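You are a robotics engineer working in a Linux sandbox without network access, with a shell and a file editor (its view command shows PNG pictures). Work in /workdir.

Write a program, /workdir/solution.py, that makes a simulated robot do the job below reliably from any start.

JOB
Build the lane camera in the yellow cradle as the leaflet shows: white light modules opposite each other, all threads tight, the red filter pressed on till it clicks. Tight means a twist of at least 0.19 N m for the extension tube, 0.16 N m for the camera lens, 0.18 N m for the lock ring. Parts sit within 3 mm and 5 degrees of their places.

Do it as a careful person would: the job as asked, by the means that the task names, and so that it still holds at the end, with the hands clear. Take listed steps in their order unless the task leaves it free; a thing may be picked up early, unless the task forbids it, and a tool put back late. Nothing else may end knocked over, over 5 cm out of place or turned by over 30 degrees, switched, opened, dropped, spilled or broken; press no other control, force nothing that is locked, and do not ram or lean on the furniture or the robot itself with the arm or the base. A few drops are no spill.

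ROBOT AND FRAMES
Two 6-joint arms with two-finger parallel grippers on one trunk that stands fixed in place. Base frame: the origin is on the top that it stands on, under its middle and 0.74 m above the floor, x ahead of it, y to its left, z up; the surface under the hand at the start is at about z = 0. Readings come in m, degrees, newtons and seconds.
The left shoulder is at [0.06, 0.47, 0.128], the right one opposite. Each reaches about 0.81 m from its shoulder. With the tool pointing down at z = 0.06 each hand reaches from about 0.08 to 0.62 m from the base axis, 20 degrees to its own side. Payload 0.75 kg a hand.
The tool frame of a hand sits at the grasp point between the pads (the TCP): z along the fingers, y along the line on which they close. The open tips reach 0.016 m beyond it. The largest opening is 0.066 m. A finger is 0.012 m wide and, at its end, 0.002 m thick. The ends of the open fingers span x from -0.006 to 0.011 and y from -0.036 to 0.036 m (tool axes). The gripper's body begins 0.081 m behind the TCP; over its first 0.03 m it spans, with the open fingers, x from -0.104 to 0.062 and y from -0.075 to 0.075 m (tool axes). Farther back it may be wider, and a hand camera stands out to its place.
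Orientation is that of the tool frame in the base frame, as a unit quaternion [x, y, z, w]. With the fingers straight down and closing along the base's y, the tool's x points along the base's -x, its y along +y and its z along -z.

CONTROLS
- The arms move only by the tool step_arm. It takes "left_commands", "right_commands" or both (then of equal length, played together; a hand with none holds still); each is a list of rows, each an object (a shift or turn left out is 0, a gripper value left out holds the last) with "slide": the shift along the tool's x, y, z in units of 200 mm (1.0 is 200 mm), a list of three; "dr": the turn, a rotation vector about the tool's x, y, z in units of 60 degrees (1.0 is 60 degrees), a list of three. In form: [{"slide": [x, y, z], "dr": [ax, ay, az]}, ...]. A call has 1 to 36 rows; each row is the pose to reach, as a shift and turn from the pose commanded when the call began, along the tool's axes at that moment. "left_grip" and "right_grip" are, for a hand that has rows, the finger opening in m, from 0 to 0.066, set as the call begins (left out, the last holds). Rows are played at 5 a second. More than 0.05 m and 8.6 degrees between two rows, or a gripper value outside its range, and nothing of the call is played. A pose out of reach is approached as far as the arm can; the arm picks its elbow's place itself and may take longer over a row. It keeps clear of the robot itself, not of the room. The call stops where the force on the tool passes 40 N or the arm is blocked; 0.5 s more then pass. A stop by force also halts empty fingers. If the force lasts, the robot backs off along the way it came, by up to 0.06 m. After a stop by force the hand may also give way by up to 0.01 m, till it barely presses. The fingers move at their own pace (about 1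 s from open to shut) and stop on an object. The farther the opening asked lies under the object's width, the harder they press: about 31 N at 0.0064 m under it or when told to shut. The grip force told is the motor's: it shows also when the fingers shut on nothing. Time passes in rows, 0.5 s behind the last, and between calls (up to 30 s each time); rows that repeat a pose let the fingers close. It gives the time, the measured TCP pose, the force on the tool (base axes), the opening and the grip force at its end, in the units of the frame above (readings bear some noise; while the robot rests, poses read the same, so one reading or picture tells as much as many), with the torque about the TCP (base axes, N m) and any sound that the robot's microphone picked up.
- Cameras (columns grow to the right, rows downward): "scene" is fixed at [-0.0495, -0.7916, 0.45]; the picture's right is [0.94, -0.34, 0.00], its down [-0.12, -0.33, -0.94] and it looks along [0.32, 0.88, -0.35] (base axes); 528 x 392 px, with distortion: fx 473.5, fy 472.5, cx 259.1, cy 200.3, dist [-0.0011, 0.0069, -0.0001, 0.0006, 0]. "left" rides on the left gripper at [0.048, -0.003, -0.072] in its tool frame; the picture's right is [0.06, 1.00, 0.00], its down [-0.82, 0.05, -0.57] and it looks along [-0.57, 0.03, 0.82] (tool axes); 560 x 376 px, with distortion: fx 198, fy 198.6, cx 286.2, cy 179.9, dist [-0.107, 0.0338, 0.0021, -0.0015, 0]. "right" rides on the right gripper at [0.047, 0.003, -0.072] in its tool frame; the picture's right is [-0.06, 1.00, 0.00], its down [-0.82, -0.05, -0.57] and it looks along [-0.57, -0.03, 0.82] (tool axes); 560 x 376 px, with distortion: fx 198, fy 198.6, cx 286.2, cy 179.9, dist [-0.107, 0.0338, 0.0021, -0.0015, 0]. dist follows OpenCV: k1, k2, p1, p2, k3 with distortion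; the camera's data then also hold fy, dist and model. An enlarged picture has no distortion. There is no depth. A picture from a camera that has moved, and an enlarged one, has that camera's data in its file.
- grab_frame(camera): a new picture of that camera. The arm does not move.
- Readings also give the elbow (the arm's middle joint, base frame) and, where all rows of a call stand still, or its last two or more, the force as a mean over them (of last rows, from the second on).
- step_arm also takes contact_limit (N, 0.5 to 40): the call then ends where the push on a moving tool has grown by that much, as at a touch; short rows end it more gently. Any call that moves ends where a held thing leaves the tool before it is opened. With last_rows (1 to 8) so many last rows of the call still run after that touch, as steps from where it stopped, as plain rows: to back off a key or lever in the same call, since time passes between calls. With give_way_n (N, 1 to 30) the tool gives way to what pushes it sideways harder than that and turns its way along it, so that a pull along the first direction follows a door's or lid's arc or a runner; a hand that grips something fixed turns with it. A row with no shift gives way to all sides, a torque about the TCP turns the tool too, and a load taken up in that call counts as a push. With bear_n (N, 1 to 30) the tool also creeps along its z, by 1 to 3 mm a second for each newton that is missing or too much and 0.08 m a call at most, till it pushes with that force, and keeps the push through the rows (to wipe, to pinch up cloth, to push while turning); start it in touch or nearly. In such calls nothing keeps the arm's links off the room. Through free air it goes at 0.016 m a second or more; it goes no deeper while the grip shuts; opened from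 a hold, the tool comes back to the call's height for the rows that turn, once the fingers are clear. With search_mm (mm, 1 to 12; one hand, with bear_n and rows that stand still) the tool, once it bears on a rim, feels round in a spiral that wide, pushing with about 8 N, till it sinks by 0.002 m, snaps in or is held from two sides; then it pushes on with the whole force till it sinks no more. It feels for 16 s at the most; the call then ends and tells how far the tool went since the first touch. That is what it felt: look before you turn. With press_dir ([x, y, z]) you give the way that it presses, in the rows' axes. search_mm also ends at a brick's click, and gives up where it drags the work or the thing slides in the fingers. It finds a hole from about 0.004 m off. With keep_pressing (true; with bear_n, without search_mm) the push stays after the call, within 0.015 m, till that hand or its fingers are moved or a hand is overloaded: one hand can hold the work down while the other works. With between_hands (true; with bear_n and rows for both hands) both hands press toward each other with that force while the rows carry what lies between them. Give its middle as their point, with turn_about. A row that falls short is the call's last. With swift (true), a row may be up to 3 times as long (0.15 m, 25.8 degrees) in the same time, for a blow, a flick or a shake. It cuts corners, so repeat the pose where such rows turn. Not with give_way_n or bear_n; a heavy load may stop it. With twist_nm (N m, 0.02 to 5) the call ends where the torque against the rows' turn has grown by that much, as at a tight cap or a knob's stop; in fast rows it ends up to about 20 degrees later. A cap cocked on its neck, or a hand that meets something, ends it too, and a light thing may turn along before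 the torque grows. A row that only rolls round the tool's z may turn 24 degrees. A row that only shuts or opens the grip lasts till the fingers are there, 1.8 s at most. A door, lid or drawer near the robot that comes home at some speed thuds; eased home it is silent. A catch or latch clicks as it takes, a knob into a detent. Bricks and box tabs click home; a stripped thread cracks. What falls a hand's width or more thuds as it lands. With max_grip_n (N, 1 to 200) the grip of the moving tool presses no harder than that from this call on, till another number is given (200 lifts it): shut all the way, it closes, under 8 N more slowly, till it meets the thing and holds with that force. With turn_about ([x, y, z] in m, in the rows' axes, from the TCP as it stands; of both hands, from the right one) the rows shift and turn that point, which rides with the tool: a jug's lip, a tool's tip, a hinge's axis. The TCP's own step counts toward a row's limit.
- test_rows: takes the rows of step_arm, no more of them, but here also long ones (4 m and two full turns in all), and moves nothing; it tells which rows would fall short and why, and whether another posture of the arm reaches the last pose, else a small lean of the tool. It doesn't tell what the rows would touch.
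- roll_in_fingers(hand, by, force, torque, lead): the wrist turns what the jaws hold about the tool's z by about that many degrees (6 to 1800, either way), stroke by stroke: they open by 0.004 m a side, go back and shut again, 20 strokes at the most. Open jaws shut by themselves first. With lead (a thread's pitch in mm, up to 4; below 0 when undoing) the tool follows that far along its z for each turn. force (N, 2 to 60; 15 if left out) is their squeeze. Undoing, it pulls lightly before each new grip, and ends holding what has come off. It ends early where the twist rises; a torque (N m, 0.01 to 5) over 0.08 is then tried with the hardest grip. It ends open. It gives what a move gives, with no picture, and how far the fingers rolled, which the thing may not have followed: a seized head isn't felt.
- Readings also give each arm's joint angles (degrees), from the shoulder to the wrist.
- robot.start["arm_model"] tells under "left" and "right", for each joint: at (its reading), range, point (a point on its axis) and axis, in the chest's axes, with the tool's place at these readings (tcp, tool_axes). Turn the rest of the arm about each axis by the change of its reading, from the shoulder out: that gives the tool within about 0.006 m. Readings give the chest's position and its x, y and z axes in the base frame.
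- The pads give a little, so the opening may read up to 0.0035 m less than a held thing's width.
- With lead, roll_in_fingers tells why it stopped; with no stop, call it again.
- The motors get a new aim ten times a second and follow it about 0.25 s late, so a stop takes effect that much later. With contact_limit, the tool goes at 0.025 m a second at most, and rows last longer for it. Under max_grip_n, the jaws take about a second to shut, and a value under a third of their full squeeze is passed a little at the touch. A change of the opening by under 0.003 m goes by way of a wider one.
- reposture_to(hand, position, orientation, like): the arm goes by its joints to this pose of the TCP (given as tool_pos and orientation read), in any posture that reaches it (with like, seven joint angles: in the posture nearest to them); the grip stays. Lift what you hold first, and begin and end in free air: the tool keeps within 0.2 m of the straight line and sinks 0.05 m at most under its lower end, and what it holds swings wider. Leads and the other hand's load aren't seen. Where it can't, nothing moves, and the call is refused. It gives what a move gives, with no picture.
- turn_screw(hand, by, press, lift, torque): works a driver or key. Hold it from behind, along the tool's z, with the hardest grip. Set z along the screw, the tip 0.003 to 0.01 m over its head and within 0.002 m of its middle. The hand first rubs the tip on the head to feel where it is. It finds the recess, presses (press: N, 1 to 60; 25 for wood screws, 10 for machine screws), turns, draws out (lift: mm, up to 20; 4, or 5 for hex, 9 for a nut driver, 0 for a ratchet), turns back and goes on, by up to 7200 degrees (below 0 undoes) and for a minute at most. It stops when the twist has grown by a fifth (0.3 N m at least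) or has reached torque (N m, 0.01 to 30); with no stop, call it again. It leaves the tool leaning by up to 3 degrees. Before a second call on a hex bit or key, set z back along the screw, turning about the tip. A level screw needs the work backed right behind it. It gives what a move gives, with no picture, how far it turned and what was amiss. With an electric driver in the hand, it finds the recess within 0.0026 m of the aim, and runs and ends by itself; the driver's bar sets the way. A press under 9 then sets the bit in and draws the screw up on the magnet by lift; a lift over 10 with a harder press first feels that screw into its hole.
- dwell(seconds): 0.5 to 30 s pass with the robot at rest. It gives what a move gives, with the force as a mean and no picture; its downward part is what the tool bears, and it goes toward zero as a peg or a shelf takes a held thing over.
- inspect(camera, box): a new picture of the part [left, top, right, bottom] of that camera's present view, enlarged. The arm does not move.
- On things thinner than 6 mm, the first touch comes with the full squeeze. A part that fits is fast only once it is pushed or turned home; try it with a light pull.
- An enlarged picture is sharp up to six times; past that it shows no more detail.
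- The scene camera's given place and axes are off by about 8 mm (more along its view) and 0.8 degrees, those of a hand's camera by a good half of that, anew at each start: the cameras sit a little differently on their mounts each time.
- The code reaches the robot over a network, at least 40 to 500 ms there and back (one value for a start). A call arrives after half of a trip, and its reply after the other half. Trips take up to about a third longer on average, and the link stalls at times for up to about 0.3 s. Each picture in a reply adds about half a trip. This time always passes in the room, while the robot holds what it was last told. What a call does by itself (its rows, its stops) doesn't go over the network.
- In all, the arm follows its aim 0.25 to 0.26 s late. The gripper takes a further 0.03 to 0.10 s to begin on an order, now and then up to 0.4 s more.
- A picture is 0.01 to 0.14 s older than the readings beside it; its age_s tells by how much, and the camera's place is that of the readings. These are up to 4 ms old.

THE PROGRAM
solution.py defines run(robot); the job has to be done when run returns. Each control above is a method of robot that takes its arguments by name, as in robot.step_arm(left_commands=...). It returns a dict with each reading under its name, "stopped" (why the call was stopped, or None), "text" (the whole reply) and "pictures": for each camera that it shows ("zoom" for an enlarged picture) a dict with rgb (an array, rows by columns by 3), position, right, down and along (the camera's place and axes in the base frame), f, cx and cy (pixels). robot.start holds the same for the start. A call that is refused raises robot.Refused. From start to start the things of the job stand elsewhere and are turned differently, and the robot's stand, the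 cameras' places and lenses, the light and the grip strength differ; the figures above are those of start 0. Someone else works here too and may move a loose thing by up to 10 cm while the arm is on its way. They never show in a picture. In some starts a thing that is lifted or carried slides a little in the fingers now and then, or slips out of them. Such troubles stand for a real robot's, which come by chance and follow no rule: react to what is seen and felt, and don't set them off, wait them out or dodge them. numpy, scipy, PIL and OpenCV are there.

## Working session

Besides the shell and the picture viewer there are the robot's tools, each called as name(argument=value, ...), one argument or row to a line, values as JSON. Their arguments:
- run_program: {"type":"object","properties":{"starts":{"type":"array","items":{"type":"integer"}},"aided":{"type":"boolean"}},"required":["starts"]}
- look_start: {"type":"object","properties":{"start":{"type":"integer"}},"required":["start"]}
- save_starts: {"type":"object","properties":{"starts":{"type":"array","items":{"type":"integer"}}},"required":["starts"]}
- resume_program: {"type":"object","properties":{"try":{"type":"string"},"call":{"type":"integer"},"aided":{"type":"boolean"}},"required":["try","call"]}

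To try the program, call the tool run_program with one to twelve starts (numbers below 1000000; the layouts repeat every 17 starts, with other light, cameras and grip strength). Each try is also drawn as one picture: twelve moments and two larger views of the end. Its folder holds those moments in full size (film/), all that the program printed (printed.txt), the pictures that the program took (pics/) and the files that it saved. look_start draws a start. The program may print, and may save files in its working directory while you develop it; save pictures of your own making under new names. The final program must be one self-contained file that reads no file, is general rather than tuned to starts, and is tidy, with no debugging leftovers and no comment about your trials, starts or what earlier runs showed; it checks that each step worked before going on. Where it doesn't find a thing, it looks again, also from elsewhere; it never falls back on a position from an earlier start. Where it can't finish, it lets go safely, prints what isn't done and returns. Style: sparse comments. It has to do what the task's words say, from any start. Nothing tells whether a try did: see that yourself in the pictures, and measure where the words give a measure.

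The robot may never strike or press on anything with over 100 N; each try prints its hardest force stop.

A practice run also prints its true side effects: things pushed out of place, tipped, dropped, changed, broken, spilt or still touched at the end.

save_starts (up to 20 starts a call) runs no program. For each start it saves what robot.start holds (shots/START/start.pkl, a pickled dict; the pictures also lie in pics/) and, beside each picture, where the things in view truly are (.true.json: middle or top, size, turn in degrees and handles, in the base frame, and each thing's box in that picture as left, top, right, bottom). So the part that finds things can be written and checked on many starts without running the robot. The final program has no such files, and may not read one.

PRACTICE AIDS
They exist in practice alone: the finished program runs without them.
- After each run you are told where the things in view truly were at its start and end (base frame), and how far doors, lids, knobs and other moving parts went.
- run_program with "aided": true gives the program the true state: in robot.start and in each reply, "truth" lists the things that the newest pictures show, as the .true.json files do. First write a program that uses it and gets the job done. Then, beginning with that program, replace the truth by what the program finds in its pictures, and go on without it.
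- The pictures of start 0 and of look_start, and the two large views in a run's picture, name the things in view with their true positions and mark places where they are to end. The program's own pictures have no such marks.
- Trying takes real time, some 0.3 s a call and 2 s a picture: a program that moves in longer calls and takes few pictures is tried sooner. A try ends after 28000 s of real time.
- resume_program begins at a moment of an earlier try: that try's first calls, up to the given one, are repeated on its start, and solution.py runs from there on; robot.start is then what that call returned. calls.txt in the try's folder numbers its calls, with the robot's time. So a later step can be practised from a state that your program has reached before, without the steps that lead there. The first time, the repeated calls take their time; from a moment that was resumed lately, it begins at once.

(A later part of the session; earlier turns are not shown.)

View /workdir/tmp/a.png

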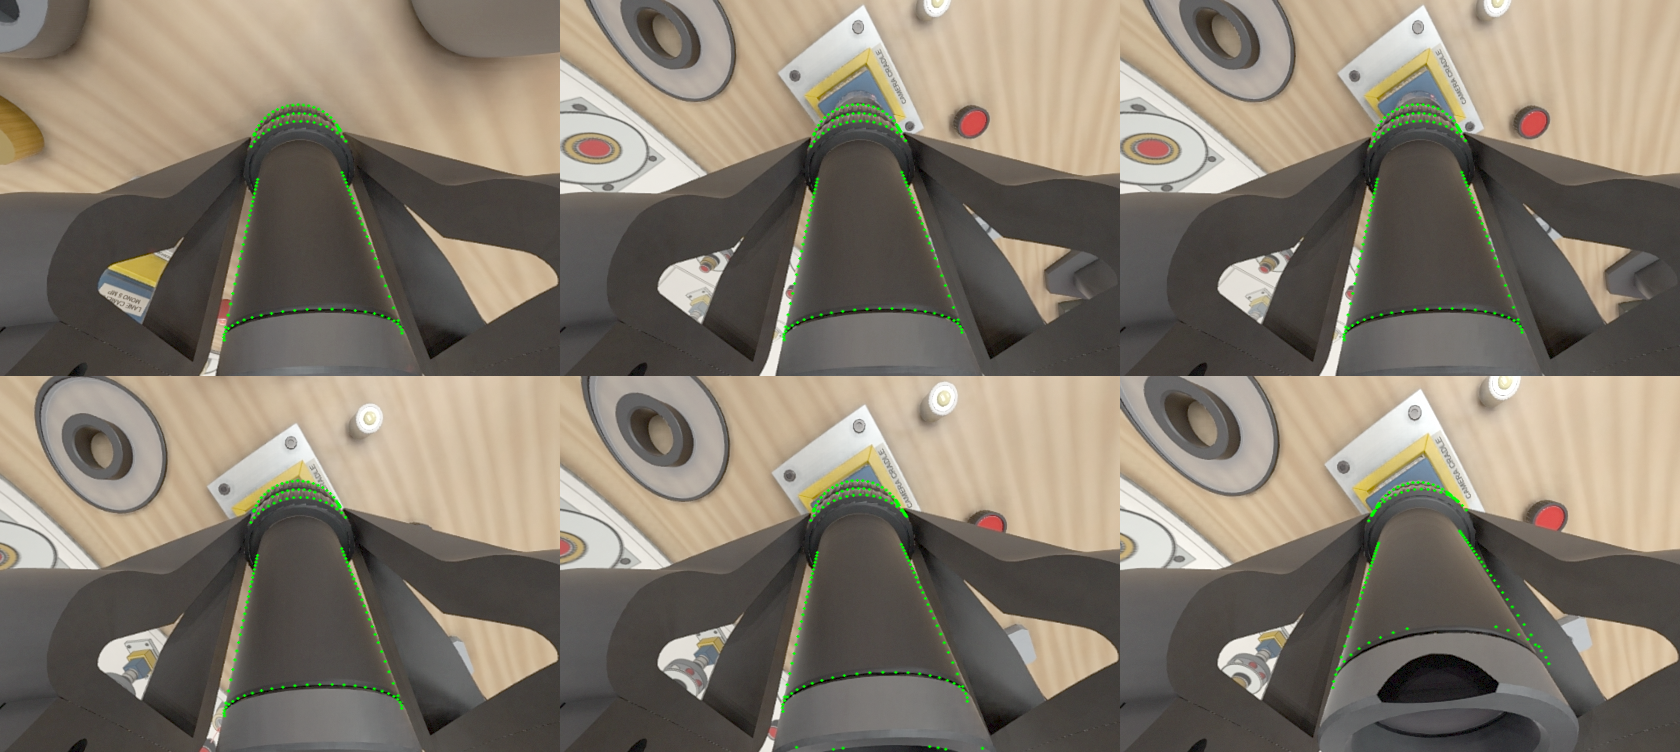

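```bash
cd /workdir && wc -l src/*.py && cat mk.py && cat exp_job.py && cat src/j_job.py
```

```text
  361 src/a_vision.py
   45 src/b_kin.py
  106 src/c_parts.py
  125 src/d_world.py
  234 src/e_arm.py
  148 src/f_plan.py
  190 src/g_spot.py
  171 src/h_bench.py
  187 src/i_hands.py
  340 src/j_job.py
 1907 total
import sys,glob
src=''.join(open(f).read() for f in sorted(glob.glob('src/[a-z]_*.py')))
if len(sys.argv)>1: src+=open('dbg.py').read()+open(sys.argv[1]).read()
open('solution.py','w').write(src); compile(src,'solution.py','exec')

class Dev(DevBench,Job):
    def screw(s,arm,item,yaw):
        super().screw(arm,item,yaw); log('TURNED',round(np.degrees(item.turned)))
HARD=2600
TIME_LIMIT=2200
Job=Dev
_run=run
def run(robot):
    try: _run(robot)
    finally: pickle.dump((robot.start,LOG),open('data.pkl','wb')); print('cpu',round(time.process_time()))


TIME_LIMIT = 3000


class Job(Hands):
    """Building the camera, part by part."""

    def __init__(self, robot):
        super().__init__(robot)
        self.pockets, self.done, self.unfound = {}, [], set()

    def seat(self, kind, pocket=None):
        """Where the part belongs, by what is known of the part under it."""
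        part = PARTS[kind]
        x, y = (0, 0) if pocket is None else POCKETS[pocket]
        return self.of(part.base)[0].T @ frame(np.array([x, y, part.seat]) * MM)

    def misfit(self, item, pocket):
        """How far the part is beside and above its seat in mm, and its tilt in degrees."""
        T = inv(self.seat(item.kind, pocket)) @ item.T
        return np.hypot(*T[:2, 3]) / MM, T[2, 3] / MM, np.degrees(np.arccos(min(T[2, 2], 1)))

    def stands(self, item, pocket):
        """Whether a loose part is in its seat, but for being screwed or pressed home."""
        fast, (beside, above, tilt) = PARTS[item.kind].fast, self.misfit(item, pocket)
        if fast:
            return beside < 6 if item.clicked or item.turned > THREAD / 2 else beside < 3 and above < fast + 4 and tilt < 8
        return beside < 2.5 and abs(above) < 3 and tilt < 4.5

    def open_pockets(self, kind):
        if kind not in COLOURS:
            return [None]
        whites = [k for k, colour in self.pockets.items() if colour == 'white']
        if kind == 'white' and whites:
            return [(whites[0] + 3) % 6]
        return [k for k in range(6) if k not in self.pockets]

    def fittings(self, kind, room):
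        """For each arm that can, the best way to fit the part: {arm: (cost, (yaw, pocket))}."""
        poses, rise = {}, max(PARTS[kind].entry * MM + 0.012, headroom(kind, np.eye(4)))
        for pocket in self.open_pockets(kind):
            T, yaws = self.seat(kind, pocket), YAWS
            if kind == 'body':
                yaws = bearing(T[:3, 0]) + np.arange(4) * np.pi / 2
            elif pocket is not None:
                yaws = bearing(T[:3, 0]) + pocket * np.pi / 3 + np.array([0, np.pi])
            poses.update({(yaw, pocket): hold_pose(kind, T, yaw, 0) for yaw in yaws})
        ways = {arm: stance(arm, poses, kind, room, rise) for arm in self.arms}
        return {arm: way for arm, way in ways.items() if way}

    def make_room(self):
        """Move what the growing stack would bar the hands from."""
        if self.of('cradle')[0].lost:
            self.unfound.clear()
            raise Retry('the cradle is not to be seen')
        places, stack = {'cradle': self.of('cradle')[0].T}, []
        top = down(apply(places['cradle'], 0.19 * UP), 0)
        takers = [arm for arm in self.arms if arm.stretch(top) < 0.6] or self.arms
        for kind, part in PARTS.items():
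            gone = [item for k in places for item in self.of(k) if k in PARTS]
            for item in self.of(kind) if stack else ():
                if not item.lost and upright(item.T) and np.hypot(*(item.p - top[:3, 3])[:2]) < 0.2:
                    now, later = ((self.holds(kind, item.T, room, (0, 15, -15, 30, -30)) + [Hold(9, *3 * [None])])[0].cost
                                  for room in (self.room([item]), self.room([item] + gone, stack)))
                    if later > max(now + 0.5, 1.2):
                        with suppress(Impossible):
                            self.relocate(item, takers, self.room([item], stack))
            places[kind] = places[part.base] @ frame(part.seat * MM * UP)
            stack.append((SHAPES[kind], places[kind]))

    def fetch(self, kind):
        """Take up a part of this kind with a hand that can fit it. Gives the hand, its yaw and the pocket."""
        for _ in range(4):
            loose = [i for i in self.of(kind) if not i.fitted and not i.lost]
            if not loose:
                self.unfound.clear()
                raise Retry(f'no {PARTS[kind].name} is to be seen')
            ways = self.fittings(kind, self.room(loose))
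            if not ways:
                raise Impossible(f'no hand reaches the place of the {PARTS[kind].name}')
            best = cheapest((h.cost + ways[h.arm][0] + 0.3 * (h.arm in self.parked), item, h) for item in loose
                            if upright(item.T) for h in self.holds(kind, item.T, self.room([item]), [0], list(ways)))
            if best:
                self.pick(*best[1:])
                return best[2].arm, *ways[best[2].arm][1]
            self.relocate(max(loose, key=lambda i: i.T[2, 2]), list(ways))
        raise Retry(f'the {PARTS[kind].name} is still out of reach')

    def insert(self, arm, yaw, pocket):
        """Bring the held part over its seat and slide it in as far as it goes by itself."""
        item = arm.held
        part = PARTS[item.kind]
        base, entry = self.of(part.base)[0], part.entry * MM

        def goal(rise, aside=(0, 0)):
            T, heading = self.seat(item.kind, pocket), yaw
            if item.kind == 'body':
                heading += wrap(bearing(T[:3, 0]) - bearing((carry_pose(item.local, UP, yaw) @ item.local)[:3, 0]), np.pi / 2)
            return carry_pose(item.local, apply(T, np.r_[aside, rise]), heading, T[:3, 2])
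        self.travel(arm, goal(entry + (0.025 if arm.reaches(goal(entry + 0.025)) else 0.012)))
        for under in self.world.known():
            if under.fitted:
                spin = 8 if under.kind == 'housing' and pocket is not None else 1.5
                self.world.loosen(under, spread(np.r_[1, 1, 0] * PARTS[under.kind].play, (0.03, 0.03, spin)))
        self.world.loosen(item, SLIDING)
        self.look(arm)
        self.check_hold(arm, [base])
        arm.settle(goal(entry + 0.008), tries=1)
        for aside in np.array([(0, 0), (0, 0), (1, 0), (-0.5, 0.87), (-0.5, -0.87)]) * 0.8 * MM:
            self.check_hold(arm, [base])
            arm.settle(goal(entry + 0.003, aside), 0.5 * MM, 2)
            self.look(arm, [item, base])
            arm.settle(goal(entry + 0.003, aside), 0.45 * MM, 5, again=False)
            if self.slide(arm, pocket):
                return
            self.draw_out(arm, pocket)
            if pocket is not None:
                self.world.loosen(base, spread(0, (0, 0, 4)))
        raise Retry(f'the {part.name} does not go in')

    def slide(self, arm, pocket):
        """Lower the held part till it bears. Tells whether it went in."""
        item = arm.held
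        part = PARTS[item.kind]
        left = self.misfit(item, pocket)[1]
        for _ in range(4):
            arm.lower((left - part.fast) * MM)
            before, left = left, self.misfit(item, pocket)[1]
            if left < part.fast + 2.5 or before - left < 5:
                break
        self.sight(arm, item, SLIDING, [self.of(part.base)[0]])
        beside, left, _ = self.misfit(item, pocket)
        return item.clicked or beside < 4 and -5 < left < max(part.fast + 4, part.entry - 4)

    def draw_out(self, arm, pocket):
        """Lift the held part straight off its seat, if it is on it."""
        beside, above, _ = self.misfit(arm.held, pocket)
        rise = PARTS[arm.held.kind].entry + 8 - above
        if beside < 15 and rise > 0:
            arm.shift(rise * MM * UP, step=0.004)

    def twist(self, arm, item, span, angle, force, torque, step=12):
        """One stroke of the wrist on a threaded part. Tells whether the twist has reached torque."""
        kind, sense = item.kind, arm.sense()
        first, last = span[::int(np.sign(angle))]
        if (last - arm.q[5]) * sense * np.sign(angle) < np.radians(40):
            arm.roll((first - arm.q[5]) * sense, np.radians(22))
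        T = self.seat(kind) @ frame(PARTS[kind].fast * np.clip(1 - item.turned / THREAD, 0, 1) * MM * UP)
        arm.settle(hold_pose(kind, T, bearing(-arm.pose()[:3, 0]), 0), 1.2 * MM, 2, again=False)
        self.close_on(arm, kind, force)
        before = arm.q[5]
        try:
            return arm.roll(min(angle, (last - before) * sense, key=abs), np.radians(step), twist_nm=torque)
        finally:
            item.turned += (arm.q[5] - before) * sense
            arm.grip(opening(kind), 2, max_grip_n=200)

    def run_down(self, arm, item, span):
        """Turn the part lightly till it meets its seat; if it binds too early, back it off and begin anew."""
        binds = restarts = 0
        for _ in range(60):
            binds = binds + 1 if self.twist(arm, item, span, 2 * np.pi, 15, 0.08 + 0.03 * binds) else 0
            if binds and item.turned > 0.6 * THREAD:
                return True
            if item.turned > 2.5 * THREAD or binds == restarts == 2:
                break
            if binds == 2:
                for _ in range(6):
                    if item.turned > -1:
                        self.twist(arm, item, span, -2 - item.turned, 200, 0.4)
                item.turned, binds, restarts = 0.0, 0, restarts + 1
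        return False

    def screw(self, arm, item, yaw):
        """Run the thread down, and tighten it till it holds the twist without yielding further."""
        span = self.stroke(arm, hold_pose(item.kind, self.seat(item.kind), yaw, 0))
        if not self.run_down(arm, item, span):
            if item.turned > 2.5 * THREAD:
                self.take(arm, item)
            raise Retry(f'the thread of the {PARTS[item.kind].name} does not take')
        margin, holds = 1.5, 0
        for _ in range(12):
            before = item.turned
            stopped = self.twist(arm, item, span, np.radians(36), 200, margin * TIGHT[item.kind], 2)
            holds = holds + 1 if stopped else 0
            if holds > 3 or holds > 1 and item.turned - before < np.radians(7):
                return
            if not stopped:
                margin = max(margin - 0.1, 1.15)
                if not self.run_down(arm, item, span):
                    break
        raise Retry(f'the {PARTS[item.kind].name} does not get tight')

    def stroke(self, arm, T):
        """The readings of the last joint between which the hand can turn at T, in the order that tightens."""
        q = arm.solve(T)[0]
        room = self.room([i for i in self.world.known() if np.hypot(*(i.p - T[:3, 3])[:2]) < 0.045])
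        ends = []
        for way in (-arm.sense(), arm.sense()):
            end = q[5]
            while way * end < np.radians(145) and room.gap(arm, np.r_[q[:5], end + way * 0.15], hand_cloud(0.066)) > 0:
                end += way * 0.15
            ends.append(end)
        if abs(ends[1] - ends[0]) < np.radians(60):
            raise Retry('the hand has no room to turn')
        return ends

    def press(self, arm, item):
        """Press the held filter on till it clicks, and let go."""
        try:
            for force in (6, 10, 15, 20):
                if not item.clicked:
                    arm.play([arm.q] * 10, bear_n=force)
        finally:
            self.release(arm)
        if not item.clicked:
            raise Retry('the filter does not click')

    def check_seat(self, arm, item, pocket, above=0.0):
        """See where the part has come to rest: so far above its seat, or else where the hand left it."""
        base, seat = self.of(PARTS[item.kind].base)[0], self.seat(item.kind, pocket)
        seat = seat @ frame(above * MM * UP, rotz(bearing((inv(seat) @ item.T)[:3, 0])))
        poses = [seat, item.T]
        if not any(self.find_at(arm, item, poses, k * spread(0.6, (1, 1, 2)), base) for k in (1, 3)):
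            raise Retry(f'the {PARTS[item.kind].name} is not on its seat')
        if not self.stands(item, pocket):
            raise Retry(f'the {PARTS[item.kind].name} sits askew')

    def place(self, kind):
        """Get a part of this kind into its seat with a hand round it. Gives part, hand, the hand's yaw and pocket."""
        for item in self.of(kind):
            for pocket in self.open_pockets(kind):
                if not item.fitted and not item.lost and self.stands(item, pocket):
                    hold = (self.holds(kind, item.T, self.room([item]), [0]) + [None])[0]
                    if hold is None:
                        raise Impossible(f'no hand reaches the {PARTS[kind].name} in its seat')
                    self.reach_for(item, hold)
                    if kind == 'filter':
                        self.take(hold.arm, item)
                    return item, hold.arm, hold.yaw, pocket
        arm, yaw, pocket = self.fetch(kind)
        item = arm.held
        self.insert(arm, yaw, pocket)
        if kind != 'filter':
            self.release(arm)
        return item, arm, yaw, pocket

    def fit_part(self, kind):
        part = PARTS[kind]
        item, arm, yaw, pocket = self.place(kind)
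        if kind in TIGHT:
            self.check_seat(arm, item, pocket, part.fast * (item.turned < THREAD / 2))
            self.screw(arm, item, yaw)
        elif kind == 'filter':
            self.press(arm, item)
        arm.shift(min(headroom(kind, item.T), 0.04) * UP)
        self.check_seat(arm, item, pocket)
        base = self.of(part.base)[0]
        local = inv(base.T) @ self.seat(kind, pocket)
        local[:3, :3] = rotz(bearing((inv(base.T) @ item.T)[:3, 0]))
        self.world.assign(item, local, spread((part.play, part.play, 0.15), (0.1, 0.1, 1.5)), holder=base)
        self.pockets[pocket] = kind

    def seek_on_stack(self, item):
        """Look whether a part that got lost over its seat has come to rest in it or on its rim."""
        part, base, p = PARTS[item.kind], self.of(PARTS[item.kind].base)[0], item.p
        seats = [self.seat(item.kind, pocket) for pocket in self.open_pockets(item.kind)]
        seat = min(seats, key=lambda T: np.linalg.norm(T[:3, 3] - p))
        if np.hypot(*(p - seat[:3, 3])[:2]) > 0.04 or not (base.fitted or base.kind == 'cradle'):
            return
        spin, last = rotz(bearing((inv(seat) @ item.T)[:3, 0])), item.T
        poses = [seat @ frame(z * MM * UP, spin) for z in {0, part.fast, part.entry}]
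        for hold in self.holds(item.kind, seat, self.room(), [0]):
            if item.lost and self.visit(hold.arm, frame((part.entry * MM + 0.04) * UP) @ hold_pose(item.kind, seat, hold.yaw, 0)):
                any(self.find_at(hold.arm, item, poses, k * spread(0.7, (1.5, 1.5, 5)), base, 0.55) for k in (1, 3))
        if item.lost:
            item.local = last

    def empty(self, arm):
        if arm.held and arm.held.clicked:
            self.release(arm)
        elif arm.held:
            for pocket in self.open_pockets(arm.held.kind):
                self.draw_out(arm, pocket)
            self.put_aside(arm)

    def recover(self):
        """Empty the hands and find what has gone missing."""
        for arm in self.arms:
            self.empty(arm)
        for item in self.missing():
            if item.lost and item not in self.unfound and item.kind in PARTS and item.p.any():
                self.seek_on_stack(item)
            if item.lost and item not in self.unfound:
                self.seek(item)
        self.unfound = set(self.missing())

    def persist(self, action, *args):
        for _ in range(8):
            if max(arm.reply['clock'] for arm in self.arms) > TIME_LIMIT:
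                raise Impossible('it has taken too long')
            try:
                self.recover()
                return action(*args)
            except (Retry, self.robot.Refused) as trouble:
                print('Trying again:', trouble)
            except Impossible:
                if not self.bad_holds:
                    raise
                self.bad_holds.clear()
        raise Impossible('repeated tries have failed')

    def build(self):
        self.explore()
        self.persist(self.make_room)
        for kind in ORDER:
            self.persist(self.fit_part, kind)
            self.done.append(kind)

    def finish(self):
        for arm in self.arms:
            for _ in range(3):
                try:
                    self.empty(arm)
                    self.park(arm)
                    break
                except (Retry, Impossible, self.robot.Refused) as trouble:
                    print('While clearing the hands:', trouble)


def run(robot):
    job = Job(robot)
    try:
        job.build()
    except (Impossible, Retry, robot.Refused) as trouble:
        print(f'Giving up: {trouble}. Not fitted:', ', '.join(PARTS[kind].name for kind in ORDER[len(job.done):]))
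    else:
        print('The camera is built.')
    job.finish()
```

```bash
cd /workdir && cat src/i_hands.py
```

```text
Hold = namedtuple('Hold', 'cost arm yaw pitch')
YAWS = np.radians(np.arange(0, 360, 15))
TIPPING = (-45, -40, 45, 51)  # pitches towards a lying part's foot, from which the hand can stand it up
SLIDING = spread((1.5, 0.15, 1.5), (0.5, 3, 0.7))  # how a part may move in the fingers between two looks


def thinned(points, apart, count):
    """The first few of the points that keep apart from each other."""
    kept = []
    for p in points:
        if len(kept) < count and all(np.linalg.norm(p - k) > apart for k in kept):
            kept.append(p)
    return kept


class Hands(Bench):
    """Taking parts up and setting them down."""

    def __init__(self, robot):
        super().__init__(robot)
        self.bad_holds = []

    def has_failed(self, arm, T):
        return any(a is arm and (np.abs(diff(T, bad)) < spread(15, (10, 10, 40))).all() for a, bad in self.bad_holds)

    def holds(self, kind, T, room, pitches, arms=None):
        """The best way for each arm and pitch to take hold of a part at T, best first."""
        found = []
        for pitch in np.radians(pitches):
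            yaws = YAWS
            if kind == 'body' and upright(T):
                yaws = bearing(T[:3, 0]) + np.arange(4) * np.pi / 2
            elif not upright(T):
                yaws = bearing(T[:3, 2]) + np.array([np.pi * (pitch > 0)] if pitches is TIPPING else [0, np.pi])
            for arm in arms or self.arms:
                poses = {yaw: hold_pose(kind, T, yaw, pitch) for yaw in yaws}
                poses = {yaw: pose for yaw, pose in poses.items() if not self.has_failed(arm, pose)}
                way = stance(arm, poses, kind, room, headroom(kind, T))
                found += [Hold(way[0], arm, way[1], pitch)] if way else []
        return sorted(found, key=lambda h: h.cost)

    def spots(self, item, room, takers):
        """Free places on the bench for the part, the roomiest within the takers' reach first."""
        X = np.array([(x, y, 0) for x in np.arange(0.1, 0.5, 0.015) for y in np.arange(-0.36, 0.46, 0.015)])
        size = np.linalg.norm(item.shape.points[:, :2], axis=1).max() if upright(item.T) else 0.05
        free = room.aside(X + 0.008 * UP) - size
        tall = room.aside(X + 0.115 * UP)
        reach = np.min([np.linalg.norm((X - arm.shoulder)[:, :2], axis=1) for arm in takers], axis=0)
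        cost = 4 * np.exp(-free / 0.015) + 4 * np.exp((0.06 - tall) / 0.025) + np.exp((reach - 0.56) / 0.015) \
            + np.exp((0.3 - reach) / 0.02) + np.linalg.norm(X - item.p, axis=1)
        order = np.argsort(cost)
        return X[order[(free[order] > 0.015) & (reach[order] < 0.585)]]

    def sight(self, arm, item, sigma, also=()):
        """Measure a part that may have shifted by sigma, or by more on a second look. Tells whether it was seen."""
        for wider in (1, 2.5):
            self.world.loosen(item, wider * sigma)
            if self.look(arm, [item, *also], 0.008 * (wider - 1))[1][item] >= SEEN:
                return True
        return False

    def reach_for(self, item, hold):
        """Bring the open fingers round the part."""
        arm, kind, name = hold.arm, item.kind, PARTS[item.kind].name
        rise = headroom(kind, item.T)

        def goal(height=0.0):
            return frame(height * UP) @ hold_pose(kind, item.T, hold.yaw, hold.pitch)

        def check(sigma):
            if not self.sight(arm, item, sigma):
                item.lost = True
                raise Retry(f'the {name} is not where it was')
        self.take_turn(arm)
        self.rise_clear(arm)
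        arm.grip(opening(kind), max_grip_n=200)
        self.travel(arm, goal(rise + 0.03 * arm.reaches(goal(rise + 0.03))))
        check(spread((4, 4, 0.3), (0.3, 0.3, 5)) if upright(item.T) else spread((4, 4, 2), 4))
        if not stance(arm, {0: goal()}, kind, self.room([item]), rise):
            raise Retry(f'the {name} needs another hold')
        for height in (rise, 0.008):
            if np.hypot(*arm.settle(goal(height), tries=1)[:2]) > 4 * MM:
                arm.settle(goal(height), 2 * MM, 2, again=False)
            check(spread((0.7, 0.7, 0.1), 0.2))
        if np.linalg.norm(arm.settle(goal(), 0.8 * MM)[:3]) > 4 * MM:
            raise Retry(f'the hand does not get to the {name}')

    def take(self, arm, item):
        """Shut the fingers on the part between them."""
        self.close_on(arm, item.kind, 200)
        local = inv(arm.pose()) @ item.T
        local[1, 3] -= apply(local, PARTS[item.kind].waist * MM * UP)[1]
        self.world.assign(item, local, spread((1, 0.3, 0.5), 0.7), holder=arm)
        arm.held = item

    def pick(self, item, hold):
        arm = hold.arm
        try:
            self.reach_for(item, hold)
            self.take(arm, item)
        except Retry:
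            if not item.lost:
                self.bad_holds.append((arm, hold_pose(item.kind, item.T, hold.yaw, hold.pitch)))
            raise
        item.turned, item.clicked = 0.0, False
        arm.shift((0.02 + (PARTS[item.kind].entry * MM if item.p[2] > 0.05 else 0)) * UP)
        self.check_hold(arm)

    def close_on(self, arm, kind, force):
        arm.grip(0.0, 3, max_grip_n=force)
        if not -5 < arm.width / MM - 2 * PARTS[kind].half < 2.5:
            arm.grip(opening(kind), 2, max_grip_n=200)
            raise Retry(f'the fingers did not close on the {PARTS[kind].name}')

    def check_hold(self, arm, also=()):
        """See how the part sits in the fingers now."""
        if not self.sight(arm, arm.held, SLIDING, also):
            raise Retry(f'the {PARTS[arm.held.kind].name} has shifted in the fingers')

    def release(self, arm):
        item, arm.held = arm.held, None
        self.world.assign(item, item.T, spread(0.5, (0.7, 0.7, 2)), item.rows())
        arm.grip(opening(item.kind), 3, max_grip_n=200)

    def set_down(self, arm, foot, yaw, axis=UP, sure=True):
        item = arm.held
        height = 0.02 if sure else 0.05
        self.travel(arm, carry_pose(item.local, foot + height * UP, yaw, axis))
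        self.look(arm)
        if self.sight(arm, item, SLIDING):
            height = 0.006
            arm.settle(carry_pose(item.local, foot + height * UP, yaw, axis), 2 * MM, 2)
        arm.lower(height)
        self.release(arm)
        arm.shift(headroom(item.kind, item.T) * UP)
        self.world.assign(item, item.T, spread((1, 1, 0.5), 1), item.rows())
        item.lost = not self.sight(arm, item, spread((1.5, 1.5, 0.5), 2))

    def put_aside(self, arm):
        """Set what the hand holds down on the nearest free place."""
        item, room = arm.held, self.room()
        sure = self.sight(arm, item, SLIDING)
        lying = not upright(item.T)
        axis = unit(item.T[:3, 2] * [1, 1, 0]) if lying else UP
        offset = (PARTS[item.kind].half * UP - PARTS[item.kind].waist * axis) * MM * lying
        for spot in thinned(self.spots(item, room, [arm]), 0.03, 40):
            way = stance(arm, {yaw: carry_pose(item.local, spot + offset, yaw, axis) for yaw in YAWS}, item.kind, room, 0.04)
            if way:
                return self.set_down(arm, spot + offset, way[1], axis, sure)
        raise Impossible(f'there is no room to put the {PARTS[item.kind].name} down')

    def relocate(self, item, takers, later=None):
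        """Stand the part upright where one of the takers can lift it straight, in the room as it will be later."""
        kind, room = item.kind, self.room([item])
        later = later or room
        rise, spots = headroom(kind, np.eye(4)), self.spots(item, later, takers)
        for hold in self.holds(kind, item.T, room, (0, 15, 30, 45, -15, -30, -45) if upright(item.T) else TIPPING):
            local = inv(hold_pose(kind, item.T, hold.yaw, hold.pitch)) @ item.T
            near = np.linalg.norm((spots - hold.arm.shoulder)[:, :2], axis=1) < 0.585 + 0.19 * abs(local[0, 2])
            for spot in thinned(spots[near], 0.03, 16):
                way = stance(hold.arm, {yaw: carry_pose(local, spot, yaw) for yaw in YAWS}, kind, room, rise)
                if way and self.holds(kind, frame(spot, rotz(way[1])), later, [0], takers):
                    self.pick(item, hold)
                    return self.set_down(hold.arm, spot, way[1])
        if upright(item.T):
            raise Impossible(f'there is no room to hand the {PARTS[kind].name} over')
        self.lay_ready(item, room)

    def lay_ready(self, item, room):
        """Move a lying part to where, and turn it so that, a hand can tip it onto its foot."""
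        kind, part = item.kind, PARTS[item.kind]
        for hold in self.holds(kind, item.T, room, (0, 20, -20, 35, -35, 50)):
            local, options = inv(hold_pose(kind, item.T, hold.yaw, hold.pitch)) @ item.T, []
            for spot in thinned(self.spots(item, room, [hold.arm]), 0.05, 10):
                for yaw in YAWS[::2]:
                    axis = rotz(yaw)[:, 0]
                    foot = spot + (part.half * UP - part.waist * axis) * MM
                    way = stance(hold.arm, {0: carry_pose(local, foot, yaw + np.pi * (local[0, 2] > 0), axis)}, kind, room, 0.04)
                    after = way and self.holds(kind, frame(foot, align(UP, axis)), room, TIPPING)
                    if after:
                        options.append((way[0] + after[0].cost + 2 / len(after), foot, yaw + np.pi * (local[0, 2] > 0), axis))
            if options:
                self.pick(item, hold)
                return self.set_down(hold.arm, *cheapest(options)[1:])
        raise Impossible(f'there is no room to stand the {part.name} up')
```

```bash
cd /workdir && cat src/h_bench.py
```

```text
# x, y, z, yaw and pitch of the left tool, from which its camera covers its half of the bench.
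SURVEY = [(0.25, 0.05, 0.27, -80, 0), (0.30, 0.14, 0.28, -95, 0), (0.28, 0.27, 0.29, -85, 0), (0.30, 0.41, 0.29, -95, 0),
          (0.20, 0.18, 0.22, 10, 0), (0.33, 0.22, 0.22, -170, -8)]
SECOND_SURVEY = [(0.15, 0.10, 0.24, -20, -12), (0.36, 0.12, 0.22, -10, 5), (0.38, 0.33, 0.24, 0, 10),
                 (0.20, 0.36, 0.22, -160, 0), (0.30, 0.40, 0.27, 75, 10), (0.30, 0.03, 0.17, -90, 10)]


class Bench:
    """The arms and what they know of the things before them."""

    def __init__(self, robot):
        self.robot, self.world = robot, World()
        self.arms = [Arm(robot, side, self.world) for side in ('left', 'right')]
        self.clutter, self.parked, self.wood, self.strange = None, set(), {}, []
        self.least_score, self.least_fingers, self.rng = 0.55, dict.fromkeys(self.arms, 0.75), np.random.default_rng(0)

    def of(self, kind):
        return [item for item in self.world.items if item.kind == kind]

    def missing(self):
        return [item for item in self.world.items if item.lost and 'holder' not in item.kind]

    def room(self, without=(), extra=()):
        solids = [(i.shape, i.T) for i in self.world.known() if i.holder not in self.arms and i not in without]
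        return Room(solids + list(extra), [trunk, self.clutter] if self.clutter else [trunk])

    def travel(self, arm, T):
        q = arm.posture(T, 0)
        if q is None:
            raise Retry('out of reach')
        self.rise_clear(arm, [arm.width])
        corners, lack = route(arm, q, self.room(), 0.0 if arm.held else 0.12)
        self.parked.discard(arm)
        arm.follow(arm.spaced(corners, 0.03))
        return lack

    def rise_clear(self, arm, widths=(0.0, 0.033, 0.066)):
        """Lift the hand straight up till it is free at these openings."""
        room, way = self.room(), [arm.q]
        while len(way) < 9 and min(room.gap(arm, way[-1], laden(arm, width)) for width in widths) < 0.004:
            way.append(raised(arm, way[-1], arm.pose(way[-1])[2, 3] + 0.015))
        arm.follow(arm.spaced(way[1:], 0.02))

    def park(self, arm):
        if arm not in self.parked:
            self.travel(arm, down([0.24, 0.88 * arm.shoulder[1], 0.24], 0))
            self.parked.add(arm)

    def take_turn(self, arm):
        for other in self.arms:
            if other is not arm:
                self.park(other)

    def learn(self, arm, view, items=()):
        """Measure the items and every other known thing in the picture. Gives how well each one matches."""
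        rest = [i for i in self.world.known() if i not in items and (i.holder is arm or i.holder not in self.arms)
                and np.linalg.norm(i.p - view.T[:3, 3]) < 0.5]
        rest.sort(key=lambda i: -i.shape.radius * (0.5 if 'holder' in i.kind else 1))
        return {item: self.world.see(arm, view, item) for item in list(items) + rest}

    def look(self, arm, items=(), margin=0.0):
        view = arm.look(np.vstack([item.points() for item in items]) if items else None, margin)
        return view, self.learn(arm, view, items)

    def find_at(self, arm, item, poses, sigma, base, need=SEEN):
        """Look for the item at a few poses on base, and take the one that matches best. Tells whether any did."""
        view = arm.look(np.vstack([base.points()] + [apply(T, item.shape.points) for T in poses]))

        def match(T):
            self.world.assign(item, T, sigma, lever(T[:3, 3] - base.p) @ base.rows())
            return self.world.see(arm, view, item, need=np.inf)
        item.lost = match(max(poses, key=match)) < need or self.learn(arm, view, [item, base])[item] < SEEN
        return not item.lost

    def covered(self, view):
        """Masks of the pixels that known holders and other known things cover."""
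        masks = {name: np.zeros((view.h, view.w), bool) for name in ('plate', 'part')}
        for item in self.world.known():
            masks['plate' if 'holder' in item.kind else 'part'] |= view.hull(item.points(), 3 * MM * view.scale(item.p) + 1)
        return masks

    def flat(self, p):
        """Whether a part at p is too far from the holders and the cradle to lean on them."""
        return all(i.shape.distance(apply(inv(i.T), p[None] * [1, 1, 0]))[0] > 0.025
                   for i in self.world.known() if i.kind not in PARTS)

    def examine(self, arm, outline):
        """Look closely at something unknown, and take in the missing things that it proves to be."""
        view = arm.look(np.vstack([outline + d for d in ((0.01, 0.01, -0.01), (-0.01, -0.01, 0))]))
        masks, p = colours(view, self.wood[arm]), outline.mean(0)
        self.strange.append(p)
        while self.missing():
            S = self.world.doubt(arm, view, frame(p), 0)[1]
            score, kind, rough, T = identify(view, {**masks, **self.covered(view)}, outline, S, self.world.near(p), self.flat)
            item = next((i for i in self.of(kind) if i.lost), None)
            if score < self.least_score or item is None:
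                return
            self.world.assign(item, rough, rest_sigma(rough, kind not in PARTS or self.flat(rough[:3, 3])))
            if self.world.see(arm, view, item, T, 0.4) < 0.4:
                item.lost = True
                return

    def scan(self, arm):
        """Take a whole picture; note what has gone from its place and examine what is new."""
        view, met = self.look(arm)
        if arm not in self.wood:
            self.wood[arm] = bench_tint(view)
        masks = colours(view, self.wood[arm])
        for item in met:
            if item.kind in PARTS and item.holder is None and met[item] < 0.4:
                on, _, whole = appearance(view, masks, item.shape, item.T)
                item.lost = whole > 0.9 and (on['bare'] > 0.85 or not upright(item.T))
        for uv in blobs(view, {**masks, **self.covered(view)}):
            view.T = arm.camera()
            outline = view.on_plane(uv, 0.01)
            tried = sum(np.linalg.norm(outline.mean(0) - p) < 0.03 for p in self.strange)
            if self.missing() and tried < 2:
                self.examine(arm, outline)
        return view, masks['bare']

    def visit(self, arm, T):
        """Bring the empty hand to T, if there is room for it there. Tells whether it went."""
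        q = arm.posture(T)
        if q is None or self.room().gap(arm, q, hand_cloud(0.066)) < 0.012:
            return False
        self.take_turn(arm)
        self.travel(arm, T)
        if not arm.calibrated:
            arm.find_fingers(self.least_fingers[arm])
            self.least_fingers[arm] -= 0.07
        if arm.width < 0.06:
            arm.grip(0.066, 2)
        return True

    def survey(self, poses, wanted):
        """Scan from the poses with each arm in turn while wanted() holds. Gives the pictures, for a map of the bench."""
        sights = []
        self.strange.clear()
        for arm in sorted(self.arms, key=lambda a: a in self.parked):
            side = np.sign(arm.shoulder[1])
            for x, y, z, yaw, pitch in poses:
                T = down([x, side * y, z], side * np.radians(yaw), np.radians(pitch))
                if wanted() and self.visit(arm, T):
                    sights.append((arm, arm.q, *self.scan(arm)))
        return sights

    def explore(self):
        sights = self.survey(SURVEY, lambda: True) + self.survey(SECOND_SURVEY, self.missing)
        for arm, q, view, _ in sights:
            view.T = arm.pose(q) @ arm.mount()
        self.clutter = Clutter([(view, ndimage.binary_opening(bare, np.ones((5, 5)))) for _, _, view, bare in sights],
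                               self.room().aside)

    def seek(self, item):
        """Look for a thing round the place where it was last known to be, and then everywhere."""
        p, twist = item.p, self.rng.uniform(-0.4, 0.4)
        for turn in twist + np.radians([0, 90, 180, -90]) if p.any() else ():
            self.strange.clear()
            for arm in sorted(self.arms, key=lambda a: np.linalg.norm(a.shoulder - p) + 0.15 * (a in self.parked)):
                outward = unit((p - arm.shoulder) * [1, 1, 0])
                places = [p * [1, 1, 0] - back * outward + z * UP for back in np.arange(0, 0.2, 0.04) for z in (0.22, 0.28)]
                if item.lost and any(self.visit(arm, down(at, bearing(outward) + turn)) for at in places):
                    self.scan(arm)
                    break
            self.least_score = max(self.least_score - 0.03 * item.lost, 0.45)
        for poses in (SURVEY, SECOND_SURVEY):
            self.survey(poses + self.rng.uniform(-1, 1, np.shape(poses)) * [0.02, 0.02, 0.02, 25, 0], lambda: item.lost)
        self.least_score = 0.5 if item.lost else 0.55
        self.clutter.erase(Room([(i.shape, i.T) for i in self.world.known()], [trunk]).aside)
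```

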